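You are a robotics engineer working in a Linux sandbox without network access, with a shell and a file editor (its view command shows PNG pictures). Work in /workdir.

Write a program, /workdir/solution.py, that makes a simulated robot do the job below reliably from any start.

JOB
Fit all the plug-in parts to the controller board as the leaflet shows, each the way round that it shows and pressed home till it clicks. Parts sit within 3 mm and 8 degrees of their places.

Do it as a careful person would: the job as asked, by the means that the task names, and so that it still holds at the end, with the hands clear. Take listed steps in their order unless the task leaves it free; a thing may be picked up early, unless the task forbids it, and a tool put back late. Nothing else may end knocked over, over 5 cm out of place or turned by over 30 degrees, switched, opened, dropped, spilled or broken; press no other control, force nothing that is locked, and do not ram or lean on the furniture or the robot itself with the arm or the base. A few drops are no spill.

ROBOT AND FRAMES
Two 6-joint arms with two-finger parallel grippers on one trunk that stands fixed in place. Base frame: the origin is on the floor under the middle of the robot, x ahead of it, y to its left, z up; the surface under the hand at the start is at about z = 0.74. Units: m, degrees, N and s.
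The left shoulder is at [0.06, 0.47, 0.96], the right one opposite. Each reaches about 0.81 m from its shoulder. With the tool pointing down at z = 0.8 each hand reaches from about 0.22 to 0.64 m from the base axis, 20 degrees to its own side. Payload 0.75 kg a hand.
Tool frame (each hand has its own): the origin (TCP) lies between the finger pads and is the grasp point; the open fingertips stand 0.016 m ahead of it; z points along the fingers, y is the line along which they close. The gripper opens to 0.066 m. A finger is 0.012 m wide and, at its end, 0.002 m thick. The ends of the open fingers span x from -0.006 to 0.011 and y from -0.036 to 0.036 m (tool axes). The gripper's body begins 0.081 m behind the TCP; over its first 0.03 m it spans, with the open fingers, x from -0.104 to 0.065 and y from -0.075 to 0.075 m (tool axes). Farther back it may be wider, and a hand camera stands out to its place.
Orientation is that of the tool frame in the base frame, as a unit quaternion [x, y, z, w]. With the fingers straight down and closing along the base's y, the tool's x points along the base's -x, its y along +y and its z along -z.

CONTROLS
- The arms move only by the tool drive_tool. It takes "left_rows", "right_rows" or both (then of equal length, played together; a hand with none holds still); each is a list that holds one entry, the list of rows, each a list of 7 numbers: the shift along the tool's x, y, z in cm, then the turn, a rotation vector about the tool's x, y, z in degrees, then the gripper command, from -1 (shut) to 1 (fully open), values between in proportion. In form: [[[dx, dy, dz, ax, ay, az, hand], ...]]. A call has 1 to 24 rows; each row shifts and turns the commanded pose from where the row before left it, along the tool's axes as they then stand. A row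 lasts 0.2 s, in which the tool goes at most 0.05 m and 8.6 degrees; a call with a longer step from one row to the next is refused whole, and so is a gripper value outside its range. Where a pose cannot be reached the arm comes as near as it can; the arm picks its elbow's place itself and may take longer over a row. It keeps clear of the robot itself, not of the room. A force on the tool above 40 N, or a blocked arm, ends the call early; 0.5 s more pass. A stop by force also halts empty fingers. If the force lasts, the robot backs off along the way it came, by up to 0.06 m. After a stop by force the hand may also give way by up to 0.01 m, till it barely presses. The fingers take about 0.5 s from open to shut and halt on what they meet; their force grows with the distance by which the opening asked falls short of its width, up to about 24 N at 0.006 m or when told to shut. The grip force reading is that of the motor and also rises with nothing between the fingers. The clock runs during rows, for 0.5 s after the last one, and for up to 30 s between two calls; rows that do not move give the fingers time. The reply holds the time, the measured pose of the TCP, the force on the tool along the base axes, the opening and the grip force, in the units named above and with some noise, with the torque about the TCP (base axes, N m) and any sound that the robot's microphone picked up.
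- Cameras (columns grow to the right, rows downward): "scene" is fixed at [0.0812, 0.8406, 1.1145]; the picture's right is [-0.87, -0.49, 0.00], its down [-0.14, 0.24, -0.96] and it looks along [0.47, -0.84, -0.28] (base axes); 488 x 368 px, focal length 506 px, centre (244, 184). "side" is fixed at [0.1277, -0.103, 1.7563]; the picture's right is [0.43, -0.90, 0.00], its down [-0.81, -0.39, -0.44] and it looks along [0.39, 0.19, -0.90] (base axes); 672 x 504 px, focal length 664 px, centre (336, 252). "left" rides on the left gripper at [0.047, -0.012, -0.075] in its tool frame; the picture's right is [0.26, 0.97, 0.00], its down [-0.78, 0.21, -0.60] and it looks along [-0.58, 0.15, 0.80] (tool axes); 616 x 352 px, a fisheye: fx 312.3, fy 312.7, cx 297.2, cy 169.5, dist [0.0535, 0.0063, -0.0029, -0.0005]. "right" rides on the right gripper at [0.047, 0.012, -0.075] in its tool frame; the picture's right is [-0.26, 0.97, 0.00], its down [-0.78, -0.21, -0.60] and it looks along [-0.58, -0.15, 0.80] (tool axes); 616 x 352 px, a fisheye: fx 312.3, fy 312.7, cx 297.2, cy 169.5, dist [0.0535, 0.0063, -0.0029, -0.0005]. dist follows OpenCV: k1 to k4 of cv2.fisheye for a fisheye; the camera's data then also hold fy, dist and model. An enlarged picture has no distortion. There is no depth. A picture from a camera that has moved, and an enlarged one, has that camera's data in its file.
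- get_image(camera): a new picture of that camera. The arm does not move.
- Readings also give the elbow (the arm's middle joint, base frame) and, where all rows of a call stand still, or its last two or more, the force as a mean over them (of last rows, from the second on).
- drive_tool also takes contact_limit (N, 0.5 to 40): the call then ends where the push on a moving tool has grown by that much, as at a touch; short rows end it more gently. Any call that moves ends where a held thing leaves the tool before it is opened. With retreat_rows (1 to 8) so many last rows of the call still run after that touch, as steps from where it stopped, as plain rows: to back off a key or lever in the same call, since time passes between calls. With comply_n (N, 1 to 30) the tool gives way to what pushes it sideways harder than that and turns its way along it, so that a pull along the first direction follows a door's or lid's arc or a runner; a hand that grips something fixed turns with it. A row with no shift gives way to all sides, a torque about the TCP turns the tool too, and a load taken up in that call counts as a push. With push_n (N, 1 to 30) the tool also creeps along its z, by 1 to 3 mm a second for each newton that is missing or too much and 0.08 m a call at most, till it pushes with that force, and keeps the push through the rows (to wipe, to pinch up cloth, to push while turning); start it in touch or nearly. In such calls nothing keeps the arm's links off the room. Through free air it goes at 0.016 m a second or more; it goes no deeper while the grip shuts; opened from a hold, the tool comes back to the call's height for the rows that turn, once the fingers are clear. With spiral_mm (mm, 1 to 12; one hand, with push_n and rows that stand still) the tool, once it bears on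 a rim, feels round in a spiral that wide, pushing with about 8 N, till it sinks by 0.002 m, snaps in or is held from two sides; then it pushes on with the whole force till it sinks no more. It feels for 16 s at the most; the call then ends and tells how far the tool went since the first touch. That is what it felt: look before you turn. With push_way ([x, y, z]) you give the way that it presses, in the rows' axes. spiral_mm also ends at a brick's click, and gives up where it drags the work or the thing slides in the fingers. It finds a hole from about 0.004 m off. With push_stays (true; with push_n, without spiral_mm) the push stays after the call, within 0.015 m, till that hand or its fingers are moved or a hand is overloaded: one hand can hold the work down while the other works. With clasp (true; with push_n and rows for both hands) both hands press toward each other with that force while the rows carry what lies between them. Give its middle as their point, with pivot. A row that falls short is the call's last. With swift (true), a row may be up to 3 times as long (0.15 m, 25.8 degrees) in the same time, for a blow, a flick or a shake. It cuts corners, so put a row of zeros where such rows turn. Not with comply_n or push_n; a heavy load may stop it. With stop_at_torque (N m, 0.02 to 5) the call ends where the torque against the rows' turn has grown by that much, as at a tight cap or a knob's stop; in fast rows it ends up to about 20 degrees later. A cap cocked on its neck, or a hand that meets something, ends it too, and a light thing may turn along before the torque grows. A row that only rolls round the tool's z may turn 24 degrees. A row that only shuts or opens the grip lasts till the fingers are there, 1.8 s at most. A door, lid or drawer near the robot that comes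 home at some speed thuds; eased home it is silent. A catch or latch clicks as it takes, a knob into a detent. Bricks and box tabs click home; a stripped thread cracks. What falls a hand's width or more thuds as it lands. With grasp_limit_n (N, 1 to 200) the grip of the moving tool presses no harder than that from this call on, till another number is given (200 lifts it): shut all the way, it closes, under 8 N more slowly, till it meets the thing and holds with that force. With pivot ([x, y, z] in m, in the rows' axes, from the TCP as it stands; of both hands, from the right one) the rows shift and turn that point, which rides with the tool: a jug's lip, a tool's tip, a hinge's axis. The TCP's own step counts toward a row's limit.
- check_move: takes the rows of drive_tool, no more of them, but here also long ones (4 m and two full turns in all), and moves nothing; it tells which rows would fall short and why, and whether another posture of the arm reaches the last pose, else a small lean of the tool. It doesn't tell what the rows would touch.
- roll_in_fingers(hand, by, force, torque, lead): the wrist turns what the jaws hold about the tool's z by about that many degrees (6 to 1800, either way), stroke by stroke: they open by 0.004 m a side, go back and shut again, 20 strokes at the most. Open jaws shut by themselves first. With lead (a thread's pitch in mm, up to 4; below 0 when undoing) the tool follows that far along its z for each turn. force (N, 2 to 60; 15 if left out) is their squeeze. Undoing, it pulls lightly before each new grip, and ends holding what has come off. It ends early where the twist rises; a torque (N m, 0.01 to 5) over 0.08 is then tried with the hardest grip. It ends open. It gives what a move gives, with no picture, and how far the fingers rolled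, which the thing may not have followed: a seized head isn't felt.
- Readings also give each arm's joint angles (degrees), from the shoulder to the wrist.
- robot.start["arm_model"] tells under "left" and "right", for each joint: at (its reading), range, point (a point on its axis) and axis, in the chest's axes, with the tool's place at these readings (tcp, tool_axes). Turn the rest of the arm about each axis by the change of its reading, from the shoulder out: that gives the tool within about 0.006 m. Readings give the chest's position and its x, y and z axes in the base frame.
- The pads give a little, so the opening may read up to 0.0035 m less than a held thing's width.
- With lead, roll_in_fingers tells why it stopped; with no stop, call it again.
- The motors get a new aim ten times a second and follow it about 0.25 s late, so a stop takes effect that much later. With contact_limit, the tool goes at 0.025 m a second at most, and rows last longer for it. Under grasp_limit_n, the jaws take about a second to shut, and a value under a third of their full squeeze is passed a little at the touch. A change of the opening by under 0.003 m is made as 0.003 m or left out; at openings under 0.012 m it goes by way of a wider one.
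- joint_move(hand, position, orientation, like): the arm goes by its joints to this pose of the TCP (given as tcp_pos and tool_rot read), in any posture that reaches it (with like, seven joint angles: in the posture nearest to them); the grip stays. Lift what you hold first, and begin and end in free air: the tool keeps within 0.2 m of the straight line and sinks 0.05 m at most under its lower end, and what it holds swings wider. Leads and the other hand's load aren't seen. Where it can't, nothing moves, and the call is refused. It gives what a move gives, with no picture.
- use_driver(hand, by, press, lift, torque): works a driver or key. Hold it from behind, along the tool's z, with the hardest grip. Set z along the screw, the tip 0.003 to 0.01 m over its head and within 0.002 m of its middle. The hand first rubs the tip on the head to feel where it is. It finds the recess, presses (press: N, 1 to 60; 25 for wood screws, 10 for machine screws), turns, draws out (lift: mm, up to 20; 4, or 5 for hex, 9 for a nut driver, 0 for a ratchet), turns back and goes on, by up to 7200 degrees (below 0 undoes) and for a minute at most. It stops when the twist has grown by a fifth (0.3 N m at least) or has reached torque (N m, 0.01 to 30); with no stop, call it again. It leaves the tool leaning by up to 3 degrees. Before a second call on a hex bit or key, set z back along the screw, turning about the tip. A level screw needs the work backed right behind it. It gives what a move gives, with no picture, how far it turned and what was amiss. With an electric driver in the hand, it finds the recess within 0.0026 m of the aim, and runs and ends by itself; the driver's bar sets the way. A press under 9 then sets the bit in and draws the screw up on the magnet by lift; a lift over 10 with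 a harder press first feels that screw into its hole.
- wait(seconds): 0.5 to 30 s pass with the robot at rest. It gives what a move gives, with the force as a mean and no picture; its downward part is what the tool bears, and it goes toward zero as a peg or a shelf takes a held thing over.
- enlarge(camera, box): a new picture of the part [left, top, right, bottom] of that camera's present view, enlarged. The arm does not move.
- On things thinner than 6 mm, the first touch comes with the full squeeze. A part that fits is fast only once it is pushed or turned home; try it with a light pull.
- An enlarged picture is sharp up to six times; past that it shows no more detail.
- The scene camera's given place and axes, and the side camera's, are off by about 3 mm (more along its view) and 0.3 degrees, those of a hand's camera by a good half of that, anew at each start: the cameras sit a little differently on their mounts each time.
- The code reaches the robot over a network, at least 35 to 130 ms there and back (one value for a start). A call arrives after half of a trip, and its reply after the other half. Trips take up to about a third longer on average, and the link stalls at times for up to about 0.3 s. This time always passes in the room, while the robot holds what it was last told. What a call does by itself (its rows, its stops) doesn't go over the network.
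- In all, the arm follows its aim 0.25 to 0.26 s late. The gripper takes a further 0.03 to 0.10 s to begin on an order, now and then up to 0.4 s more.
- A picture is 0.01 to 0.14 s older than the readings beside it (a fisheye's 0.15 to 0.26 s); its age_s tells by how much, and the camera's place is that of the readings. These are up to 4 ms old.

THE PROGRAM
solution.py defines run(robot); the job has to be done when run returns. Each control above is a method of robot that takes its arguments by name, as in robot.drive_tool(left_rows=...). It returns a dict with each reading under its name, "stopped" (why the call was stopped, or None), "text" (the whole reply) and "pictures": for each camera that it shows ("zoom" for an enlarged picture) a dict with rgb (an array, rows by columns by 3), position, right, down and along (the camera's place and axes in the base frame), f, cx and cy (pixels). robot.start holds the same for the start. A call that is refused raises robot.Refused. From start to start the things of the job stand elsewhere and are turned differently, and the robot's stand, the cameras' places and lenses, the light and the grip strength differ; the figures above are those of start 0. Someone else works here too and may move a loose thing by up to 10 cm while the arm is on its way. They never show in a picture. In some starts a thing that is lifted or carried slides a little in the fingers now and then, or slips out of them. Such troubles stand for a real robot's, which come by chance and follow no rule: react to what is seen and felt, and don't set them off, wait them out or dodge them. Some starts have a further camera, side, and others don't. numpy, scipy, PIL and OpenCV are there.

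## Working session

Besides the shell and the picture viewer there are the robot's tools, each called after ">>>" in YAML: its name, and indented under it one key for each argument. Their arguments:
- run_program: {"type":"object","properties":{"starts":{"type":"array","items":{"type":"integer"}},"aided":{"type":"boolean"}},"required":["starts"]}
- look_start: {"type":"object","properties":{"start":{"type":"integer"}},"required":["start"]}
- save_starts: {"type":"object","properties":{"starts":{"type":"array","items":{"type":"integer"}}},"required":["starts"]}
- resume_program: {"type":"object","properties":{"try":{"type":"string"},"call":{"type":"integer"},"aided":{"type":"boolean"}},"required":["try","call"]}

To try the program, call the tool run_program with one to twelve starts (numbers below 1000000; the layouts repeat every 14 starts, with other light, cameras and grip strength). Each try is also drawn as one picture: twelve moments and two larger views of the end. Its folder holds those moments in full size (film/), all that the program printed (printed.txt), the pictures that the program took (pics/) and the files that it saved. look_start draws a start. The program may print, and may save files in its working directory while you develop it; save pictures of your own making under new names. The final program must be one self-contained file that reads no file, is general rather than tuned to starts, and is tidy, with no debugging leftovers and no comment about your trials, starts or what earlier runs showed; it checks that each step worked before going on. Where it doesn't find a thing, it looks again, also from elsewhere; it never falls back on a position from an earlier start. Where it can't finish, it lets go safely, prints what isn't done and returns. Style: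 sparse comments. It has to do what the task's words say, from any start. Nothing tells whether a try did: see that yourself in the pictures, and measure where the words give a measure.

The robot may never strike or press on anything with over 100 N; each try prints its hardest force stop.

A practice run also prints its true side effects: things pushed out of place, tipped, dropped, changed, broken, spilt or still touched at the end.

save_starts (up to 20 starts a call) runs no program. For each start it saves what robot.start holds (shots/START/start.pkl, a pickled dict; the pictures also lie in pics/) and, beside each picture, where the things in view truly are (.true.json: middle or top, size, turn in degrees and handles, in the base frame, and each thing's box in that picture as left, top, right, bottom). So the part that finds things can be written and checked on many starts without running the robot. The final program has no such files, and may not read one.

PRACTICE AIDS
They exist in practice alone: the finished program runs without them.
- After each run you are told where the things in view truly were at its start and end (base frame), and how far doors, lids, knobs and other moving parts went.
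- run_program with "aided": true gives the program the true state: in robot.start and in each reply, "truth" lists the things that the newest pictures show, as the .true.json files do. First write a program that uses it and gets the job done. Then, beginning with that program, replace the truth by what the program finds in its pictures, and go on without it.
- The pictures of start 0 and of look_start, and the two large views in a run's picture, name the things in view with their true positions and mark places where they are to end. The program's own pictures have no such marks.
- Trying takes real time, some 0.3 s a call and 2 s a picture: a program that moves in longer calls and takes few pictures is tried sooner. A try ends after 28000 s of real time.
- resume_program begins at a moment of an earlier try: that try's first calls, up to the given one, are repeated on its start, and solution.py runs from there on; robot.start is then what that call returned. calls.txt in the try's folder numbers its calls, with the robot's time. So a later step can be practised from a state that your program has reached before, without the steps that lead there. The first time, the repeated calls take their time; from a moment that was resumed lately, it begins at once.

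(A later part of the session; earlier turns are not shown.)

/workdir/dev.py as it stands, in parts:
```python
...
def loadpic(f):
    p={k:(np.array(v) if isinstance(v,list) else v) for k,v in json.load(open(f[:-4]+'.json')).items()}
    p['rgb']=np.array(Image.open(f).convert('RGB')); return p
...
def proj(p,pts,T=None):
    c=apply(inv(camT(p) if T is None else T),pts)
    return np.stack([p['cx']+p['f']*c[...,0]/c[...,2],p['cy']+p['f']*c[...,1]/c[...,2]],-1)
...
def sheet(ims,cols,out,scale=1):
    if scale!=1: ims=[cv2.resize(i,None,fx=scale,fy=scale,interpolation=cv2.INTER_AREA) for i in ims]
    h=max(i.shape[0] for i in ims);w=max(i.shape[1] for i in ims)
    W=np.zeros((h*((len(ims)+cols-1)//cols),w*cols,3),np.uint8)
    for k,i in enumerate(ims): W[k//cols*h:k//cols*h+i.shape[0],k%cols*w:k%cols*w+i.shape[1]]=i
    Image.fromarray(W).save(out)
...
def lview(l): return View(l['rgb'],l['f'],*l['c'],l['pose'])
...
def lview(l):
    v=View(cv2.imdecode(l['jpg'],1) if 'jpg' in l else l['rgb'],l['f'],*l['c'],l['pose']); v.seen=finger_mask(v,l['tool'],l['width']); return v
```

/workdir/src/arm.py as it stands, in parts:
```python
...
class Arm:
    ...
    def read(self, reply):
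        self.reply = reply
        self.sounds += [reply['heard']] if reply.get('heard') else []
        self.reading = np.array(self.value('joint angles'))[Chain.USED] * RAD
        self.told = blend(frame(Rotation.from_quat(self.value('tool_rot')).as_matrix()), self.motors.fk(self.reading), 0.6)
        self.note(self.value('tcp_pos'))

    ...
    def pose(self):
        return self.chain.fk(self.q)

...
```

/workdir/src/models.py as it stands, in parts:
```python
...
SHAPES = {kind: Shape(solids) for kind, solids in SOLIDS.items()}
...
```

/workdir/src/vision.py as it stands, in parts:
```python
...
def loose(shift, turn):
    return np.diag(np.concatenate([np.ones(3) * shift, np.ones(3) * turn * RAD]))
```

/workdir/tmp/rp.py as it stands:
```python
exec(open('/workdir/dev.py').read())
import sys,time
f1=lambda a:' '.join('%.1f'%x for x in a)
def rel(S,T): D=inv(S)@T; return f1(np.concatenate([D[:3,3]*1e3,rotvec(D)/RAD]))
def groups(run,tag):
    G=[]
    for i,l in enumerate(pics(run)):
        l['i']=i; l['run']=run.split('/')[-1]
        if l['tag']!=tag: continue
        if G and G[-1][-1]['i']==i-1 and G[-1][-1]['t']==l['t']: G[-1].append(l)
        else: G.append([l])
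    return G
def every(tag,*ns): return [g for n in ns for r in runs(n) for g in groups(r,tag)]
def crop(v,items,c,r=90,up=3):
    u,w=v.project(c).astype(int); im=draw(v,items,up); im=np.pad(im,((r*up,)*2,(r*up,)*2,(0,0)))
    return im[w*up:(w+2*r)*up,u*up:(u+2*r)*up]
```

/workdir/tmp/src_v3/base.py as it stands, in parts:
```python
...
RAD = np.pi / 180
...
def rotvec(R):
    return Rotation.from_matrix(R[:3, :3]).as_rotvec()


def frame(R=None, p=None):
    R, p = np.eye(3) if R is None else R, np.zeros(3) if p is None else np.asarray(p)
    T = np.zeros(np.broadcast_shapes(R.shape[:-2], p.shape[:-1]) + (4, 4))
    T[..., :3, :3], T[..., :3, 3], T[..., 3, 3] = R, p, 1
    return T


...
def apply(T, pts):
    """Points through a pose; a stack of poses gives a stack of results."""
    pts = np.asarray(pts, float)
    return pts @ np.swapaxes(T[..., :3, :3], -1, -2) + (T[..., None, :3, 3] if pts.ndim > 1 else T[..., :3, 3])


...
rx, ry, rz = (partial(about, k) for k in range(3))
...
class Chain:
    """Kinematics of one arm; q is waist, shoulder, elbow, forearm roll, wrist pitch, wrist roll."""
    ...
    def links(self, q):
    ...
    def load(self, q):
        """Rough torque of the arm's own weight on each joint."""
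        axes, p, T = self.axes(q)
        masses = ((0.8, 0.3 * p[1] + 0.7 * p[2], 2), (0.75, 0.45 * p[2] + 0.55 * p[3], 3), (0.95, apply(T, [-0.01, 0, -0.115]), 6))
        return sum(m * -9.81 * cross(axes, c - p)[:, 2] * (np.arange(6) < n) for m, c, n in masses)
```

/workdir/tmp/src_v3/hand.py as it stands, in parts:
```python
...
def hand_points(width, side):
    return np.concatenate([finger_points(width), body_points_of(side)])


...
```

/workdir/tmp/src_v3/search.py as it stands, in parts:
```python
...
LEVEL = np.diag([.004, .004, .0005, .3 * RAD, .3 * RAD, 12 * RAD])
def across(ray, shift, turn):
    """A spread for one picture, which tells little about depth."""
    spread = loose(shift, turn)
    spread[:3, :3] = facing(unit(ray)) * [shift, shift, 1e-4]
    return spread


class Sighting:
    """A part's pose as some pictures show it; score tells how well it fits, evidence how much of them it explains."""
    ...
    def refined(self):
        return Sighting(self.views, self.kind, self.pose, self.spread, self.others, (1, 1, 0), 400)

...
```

```bash
cd /workdir; grep " sight " runs/029_start0/out.txt | cut -c1-70 | awk 'NR<=40' | paste - - ; cat > tmp/t2.py <<'EOF'
exec(open('/workdir/tmp/rp.py').read())
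for g in every('part',29):
    V=[lview(l) for l in g]; k,T=g[0]['items'][0]
    if g[0]['notes'][2]<.4: continue
    s=Sighting(V,k,T,loose(.003,5),(),(2,2,1,1)).refined()
    low=apply(s.pose,SHAPES[k].hull)[:,2].min()
    per=[Sighting([v],k,s.pose,across(s.middle-v.eye,.002,.1),(),(1,1,0)) for v in V]
    print(g[0]['run'],g[0]['i'],k,f1(s.middle*1e3),'low %.1f'%(low*1e3),'up',np.round(s.pose[2,:3],2),'e %.2f'%s.edges,'per view',*['%.2f/%.1f'%(p.edges,np.linalg.norm(p.middle-s.middle)*1e3) for p in per])
EOF
python3 tmp/t2.py
```

```text
  14.7 sight right 0.66 3371 -12.7 4.8 0.7 3.1 -2.3 2.8	  19.4 sight right 0.58 2801 2.6 2.3 -0.4 0.6 -0.1 -0.2
  22.4 sight right 0.62 3091 -0.9 0.1 0.3 -0.2 -0.0 0.0	  26.1 sight right 0.62 2858 -0.3 -0.0 0.3 0.0 0.1 0.0
  33.1 sight right 0.58 2502 0.4 -0.2 -0.3 -0.1 0.1 -0.0	  38.0 sight right 0.72 2787 -0.2 -0.0 -0.0 0.0 0.1 -0.0
  40.9 sight right 0.71 2274 -0.1 -0.1 -0.1 0.0 -0.1 0.0	  44.6 sight right 0.74 2021 0.7 -0.8 -0.6 -0.2 -0.2 -0.0
  52.6 sight left 0.63 3630 8.9 7.4 6.3 -0.3 -1.7 1.5	  57.4 sight left 0.59 3094 -5.6 -3.3 -1.3 -0.1 0.3 0.0
  60.6 sight left 0.60 2930 0.8 0.0 0.2 -0.0 -0.1 -0.0	  64.6 sight left 0.61 3289 0.5 0.1 0.2 0.1 -0.2 -0.0
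  70.4 sight left 0.57 2862 -0.5 -0.3 -0.2 0.1 0.1 0.1	  75.3 sight left 0.61 2726 -0.5 0.1 -0.0 0.1 -0.0 0.1
  78.4 sight left 0.63 3272 0.2 0.2 -0.1 -0.0 0.0 -0.0	  82.3 sight left 0.65 2962 0.2 0.2 0.2 -0.0 -0.0 -0.0
 184.8 sight left 0.62 834 0.3 -0.1 -0.2 -0.0 0.1 -0.0	 184.8 sight right 0.51 1250 -0.8 0.4 -0.4 -0.0 0.2 -0.0
 199.9 sight left 0.56 544 0.1 0.1 -0.2 0.1 0.1 -0.0	 199.9 sight right 0.52 1253 -0.7 0.2 -0.5 -0.1 0.1 -0.0
 203.6 sight left 0.60 1004 0.7 0.7 -0.2 -0.1 0.1 -0.1	 203.6 sight right 0.54 819 -0.6 -0.0 -0.3 -0.0 0.1 0.0
 278.8 sight left 0.62 774 -0.2 -0.2 -0.4 0.0 0.1 0.0	 278.8 sight right 0.48 1104 -0.5 0.3 -0.1 -0.0 0.1 0.0
 298.0 sight left 0.58 503 0.0 -0.0 -0.3 0.1 0.1 -0.0	 298.0 sight right 0.45 876 -0.0 0.2 -0.2 -0.0 0.1 0.0
 301.6 sight left 0.56 845 -0.1 -0.1 -0.0 -0.0 0.1 -0.1	 301.6 sight right 0.48 1084 -0.1 0.1 -0.1 0.0 0.1 0.0
 344.0 sight right 0.48 974 -0.3 0.1 -0.1 -0.0 0.1 0.0	 393.6 sight left 0.63 693 0.0 0.0 -0.1 0.1 0.0 -0.0
 393.6 sight right 0.54 1109 -0.3 0.2 -0.3 -0.0 0.0 -0.0	 396.3 sight left 0.66 618 0.0 -0.0 -0.2 0.2 0.1 0.0
 396.3 sight right 0.53 1115 -0.3 0.2 -0.2 -0.0 0.0 -0.0	 398.9 sight left 0.58 539 0.0 -0.0 0.0 0.3 0.1 -0.0
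 398.9 sight right 0.53 1077 -0.2 0.2 -0.2 -0.0 0.0 -0.0	 402.6 sight left 0.64 576 -0.4 0.7 -0.2 0.7 0.2 -0.2
 402.6 sight right 0.58 337 -0.2 0.1 -0.4 -0.0 0.1 -0.0	 424.1 sight left 0.56 776 0.0 0.0 -0.1 -0.2 0.2 0.1
 424.1 sight right 0.47 652 0.2 0.5 -0.3 0.1 0.1 0.0	 500.7 sight left 0.45 648 -0.4 -0.2 -0.4 -0.1 0.1 0.1
029_start0 19 red driver 620.2 373.6 758.3 low 750.6 up [-0.03  0.01  1.  ] e 0.55 per view 0.57/0.1 0.48/0.1 0.73/0.2
029_start0 31 red driver 351.7 -0.3 746.9 low 739.6 up [ 0.   -0.01  1.  ] e 0.51 per view 0.56/0.0 0.43/0.3 0.70/0.1
029_start0 43 heat sink 604.7 206.4 761.4 low 751.5 up [0.24 0.02 0.97] e 0.56 per view 0.36/1.0 0.58/1.0 0.78/0.2
029_start0 59 heat sink 466.4 213.2 759.3 low 752.3 up [ 0. -1. -0.] e 0.70 per view 0.71/0.1 0.75/1.0 0.87/0.1
029_start0 71 plug 436.5 99.3 757.5 low 751.3 up [ 0.01 -1.    0.01] e 0.59 per view 0.61/0.1 0.64/0.0 0.77/0.4
029_start0 80 plug 351.9 0.5 750.4 low 739.9 up [-0.    0.01  1.  ] e 0.48 per view 0.66/0.0 0.49/0.2 0.69/0.8
029_start5 19 red driver 642.3 278.4 758.1 low 750.7 up [0.   0.01 1.  ] e 0.46 per view 0.59/0.4 0.59/0.2 0.60/0.5
029_start5 29 heat sink 601.8 141.7 759.2 low 750.8 up [-0.01 -0.01  1.  ] e 0.61 per view 0.67/0.5 0.71/0.1 0.75/0.4
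029_start5 37 plug 488.6 357.5 757.0 low 750.7 up [ 0.02 -1.    0.02] e 0.50 per view 0.64/0.4 0.53/0.2 0.80/0.4
029_start5 47 plug 431.7 147.1 757.4 low 751.3 up [ 0.   -1.    0.02] e 0.61 per view 0.62/0.1 0.64/0.2 0.75/0.2
029_start5 58 plug 342.5 -12.4 750.4 low 739.8 up [-0.   -0.03  1.  ] e 0.47 per view 0.53/0.0 0.51/0.1 0.50/0.8
029_start6 19 red driver 566.3 289.0 758.3 low 750.7 up [-0.02 -0.    1.  ] e 0.53 per view 0.67/0.3 0.60/0.0 0.66/0.4
029_start6 27 heat sink 546.5 -207.6 758.5 low 747.2 up [-0.88  0.29 -0.38] e 0.27 per view 0.18/0.6 0.29/0.6 0.29/1.0
029_start6 31 heat sink 372.9 -204.9 744.6 low 733.4 up [-0.84  0.5  -0.23] e 0.14 per view 0.09/0.6 0.25/0.0 0.09/1.3
029_start6 35 heat sink 594.0 184.7 759.0 low 750.5 up [ 0.01 -0.    1.  ] e 0.75 per view 0.73/0.2 0.72/0.0 0.87/0.2
029_start6 43 plug 493.3 332.2 756.6 low 750.6 up [ 0.   -1.    0.01] e 0.54 per view 0.59/0.1 0.61/0.6 0.78/0.2
029_start6 53 plug 331.2 -163.4 745.5 low 739.4 up [-0.   -1.    0.01] e 0.60 per view 0.67/0.1 0.58/0.1 0.00/0.0
029_start6 57 plug 331.2 -163.3 745.9 low 739.8 up [-0.01 -1.    0.01] e 0.61 per view 0.68/0.0 0.57/0.0 0.64/0.1
029_start6 60 plug 331.3 -163.1 745.5 low 739.4 up [-0.01 -1.    0.01] e 0.60 per view 0.68/0.1 0.58/0.0 0.64/0.2
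029_start6 64 plug 331.2 -163.2 745.4 low 739.3 up [-0.   -1.    0.01] e 0.57 per view 0.68/0.2 0.60/0.1 0.67/0.3
029_start6 68 plug 331.1 -163.3 745.4 low 739.4 up [-0.   -1.    0.01] e 0.54 per view 0.67/0.1 0.59/0.0 0.66/0.5
```

```bash
cd /workdir; cat > tmp/t1.py <<'EOF'
exec(open('/workdir/tmp/rp.py').read())
g=[g for g in groups('029_start0','part') if g[0]['i']==43][0]
V=[lview(l) for l in g]; S=SHAPES['heat sink']
R=rz(136*RAD); res=[]
for dx in np.arange(-4,4.1,1):
  for dy in (-1.5,0,1.5):
    T=frame(R,[.6047,.2064,.751])@frame(None,[dx/1e3,dy/1e3,0])
    s=Sighting(V,'heat sink',T,LEVEL,(),(1,1,0)); res.append(s)
res.sort(key=lambda s:-s.edges)
for s in res[:6]: print('%.2f %.0f'%(s.edges,s.evidence),f1(s.middle*1e3),*['%.2f'%Sighting([v],'heat sink',s.pose,loose(1e-5,.01),(),(0,)).edges for v in V])
print([ (f1(v.eye*1e3)) for v in V], g[0]['point'])
sheet([crop(v,[(S,res[0].pose)],s.middle,85,3) for v in V],3,'tmp/a.png')
EOF
python3 tmp/t1.py; grep -n "enlarge" runs/029_start0/calls.txt | sed -n 44,47p | cut -c1-200
```

```text
0.57 300 606.1 205.0 757.6 0.63 0.46 0.64
0.57 300 606.1 205.1 757.6 0.63 0.46 0.64
0.57 300 606.1 205.1 757.6 0.63 0.46 0.64
0.57 299 606.1 205.1 757.6 0.63 0.46 0.64
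0.57 299 606.1 205.1 757.6 0.63 0.46 0.64
0.57 299 606.1 205.1 757.6 0.63 0.46 0.64
['570.8 303.0 883.0', '523.8 154.2 885.6', '574.8 231.4 893.3'] [0.6064 0.2063 0.759 ]
110:110 200.2 s enlarge
113:113 203.8 s enlarge
114:114 203.9 s enlarge
119:119 222.5 s enlarge
```

View /workdir/tmp/a.png

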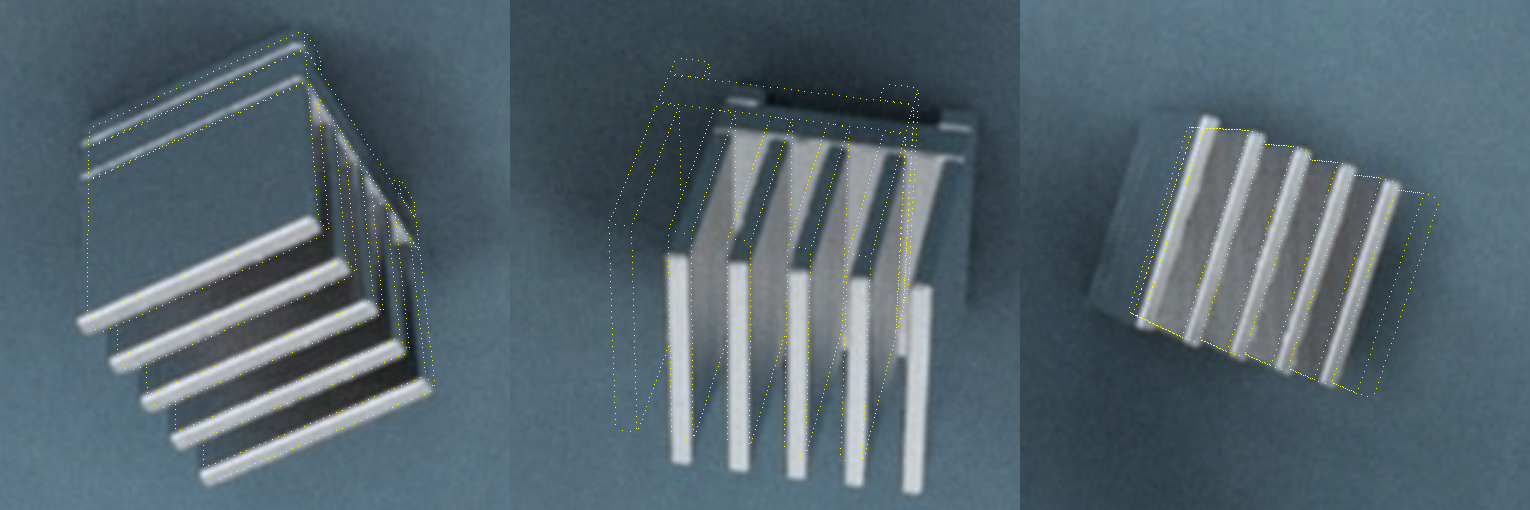

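```bash
cd /workdir; cat > tmp/t1.py <<'EOF'
exec(open('/workdir/tmp/rp.py').read())
g=[g for g in groups('029_start0','part') if g[0]['i']==43][0]+[groups('029_start0','hover')[2][0]]
V=[lview(l) for l in g]; S=SHAPES['heat sink']
R=rz(136*RAD); 
for v in V:
  res=[]
  for dx in np.arange(-4,4.1,1):
   for dy in (-1.5,0,1.5):
    T=frame(R,[.6047,.2064,.751])@frame(None,[dx/1e3,dy/1e3,0])
    res.append(Sighting([v],'heat sink',T,np.diag([.004,.004,1e-5,1e-4,1e-4,.1]),(),(1,1,0)))
  s=max(res,key=lambda s:s.edges); print('%.2f'%s.edges,f1(s.middle*1e3),f1(rotvec(s.pose)/RAD))
EOF
python3 tmp/t1.py; awk '$2>=349 && $2<=377' runs/029_start0/calls.txt | cut -c1-120; ls runs/029_start0/pics | sed -n 85,100p | tr '\n' ' '
```

```text
0.72 605.4 206.4 759.4 -0.0 -0.0 136.1
0.72 603.6 207.5 759.4 0.0 0.0 136.2
0.80 603.5 207.4 759.4 -0.0 0.0 136.2
0.69 603.6 207.4 759.4 -0.0 0.0 136.3
190 349.1 s drive_tool
191 352.7 s drive_tool
192 352.9 s enlarge
193 356.0 s drive_tool
194 356.1 s enlarge
195 360.4 s drive_tool
196 360.6 s enlarge
197 373.8 s drive_tool
198 374.7 s drive_tool
199 376.3 s drive_tool
200 376.4 s enlarge
107_zoom.json 107_zoom.png 114_zoom.json 114_zoom.png 120_zoom.json 120_zoom.png 121_zoom.json 121_zoom.png 134_zoom.json 134_zoom.png 135_zoom.json 135_zoom.png 138_zoom.json 138_zoom.png 139_zoom.json 139_zoom.png 
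```

```bash
cd /workdir; ls runs/029_start6/film; python3 -c "
from PIL import Image
im=Image.open('runs/029_start6/film.png'); print(im.size)"
```

```text
00_0s.png
01_28s.png
02_56s.png
03_84s.png
04_109s.png
05_142s.png
06_182s.png
07_236s.png
08_302s.png
09_385s.png
10_478s.png
11_584s.png
(1280, 1000)
```

View /workdir/runs/029_start6/film.png

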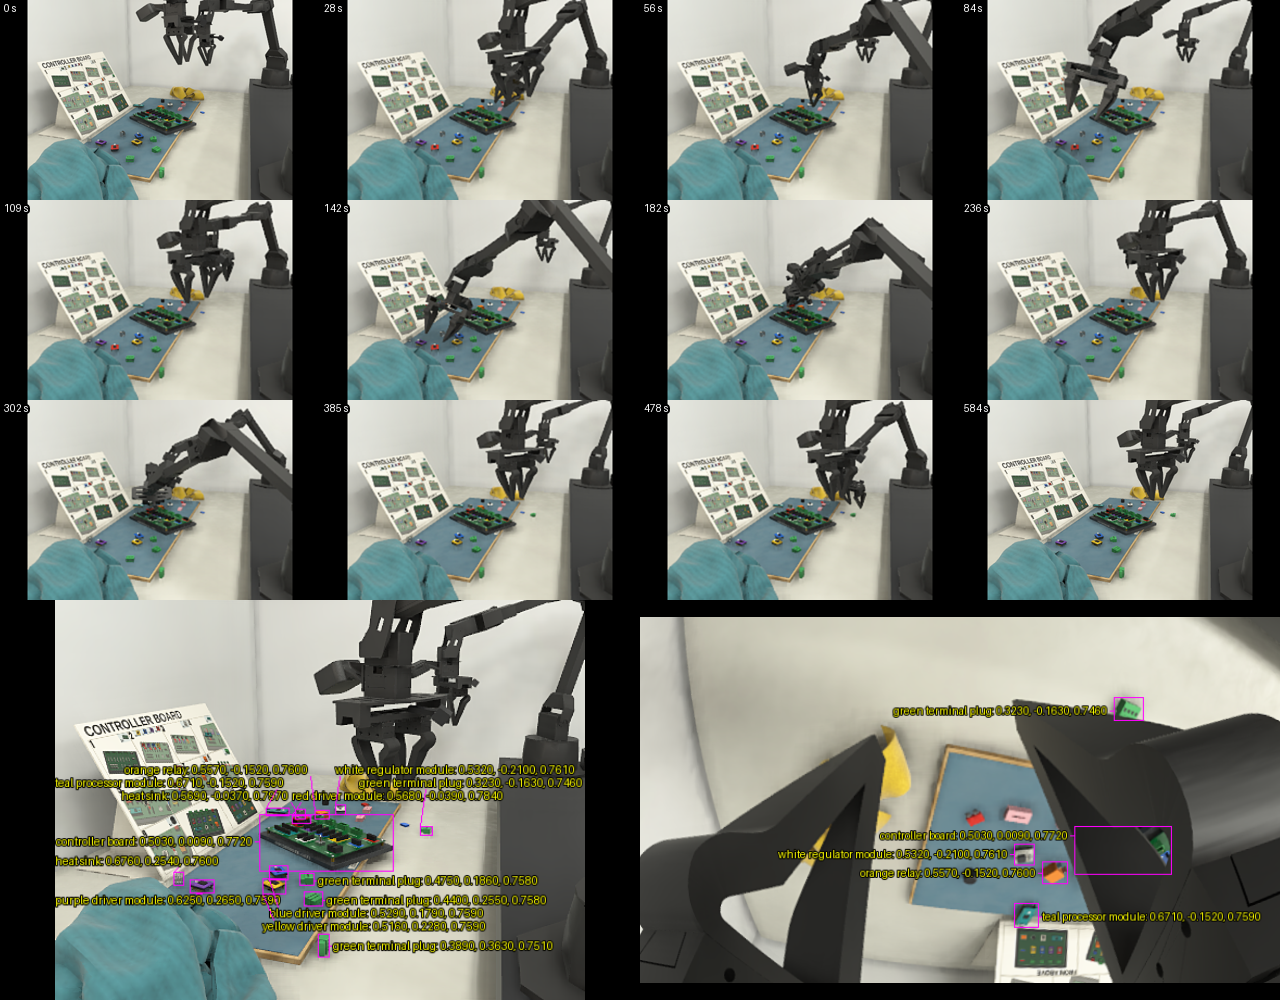

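```bash
cd /workdir; cat > tmp/t3.py <<'EOF'
exec(open('/workdir/tmp/rp.py').read())
st=pickle.load(open('shots/6/start.pkl','rb'))
for name,q in (('left',(78.1,43,87.4,-56.3,54.4,-65.7)),('right',(71.8,34,123,-81.6,44.9,147.2)),('right',(68.9,31.8,122.2,-73.1,38.1,-43.2)),('right',(70,23.2,123.3,-64.1,41.3,-53.8))):
    c=Chain(st['arm_model'][name],np.array(st['chest position'])); e,w,T=c.links(np.array(q)*RAD)
    P=apply(T,hand_points(.03,np.sign(c.shoulder[1]))); i=P[:,0].argmin(); j=np.argmin(np.maximum(P[:,0]-.1,P[:,2]-.88))
    print(name,'tcp',f1(T[:3,3]*1e3),'wrist',f1(w*1e3),'minx',f1(P[i]*1e3),f1(P[j]*1e3))
p=loadpic('start0/pics/000_scene.png'); im=p['rgb'].copy()
for x in (.15,.2):
  for z in (.74,.88):
    for u,v in proj(p,np.array([[x,y,z] for y in np.linspace(-.55,.55,60)])): cv2.circle(im,(int(u),int(v)),1,(255,0,0) if x==.15 else (0,255,0))
s=loadpic('start0/pics/000_side.png'); im2=s['rgb'].copy()
for x in (.15,.2):
  for z in (.88,):
    for u,v in proj(s,np.array([[x,y,z] for y in np.linspace(-.55,.55,60)])): cv2.circle(im2,(int(u),int(v)),1,(255,0,0) if x==.15 else (0,255,0))
sheet([cv2.resize(im,None,fx=1.37,fy=1.37),im2],2,'tmp/a.png')
EOF
python3 tmp/t3.py
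```

```text
left tcp 297.1 2.1 800.3 wrist 158.7 3.7 944.3 minx 123.5 -20.6 827.8 123.5 -20.6 827.8
right tcp 308.7 -161.3 760.9 wrist 164.8 -152.3 899.2 minx 135.0 -177.6 891.8 135.0 -177.6 891.8
right tcp 306.1 -160.7 756.9 wrist 182.9 -152.5 913.9 minx 135.1 -174.2 801.5 135.1 -174.2 801.5
right tcp 299.5 -159.6 805.1 wrist 176.2 -151.8 962.0 minx 128.5 -173.6 849.6 128.5 -173.6 849.6
```

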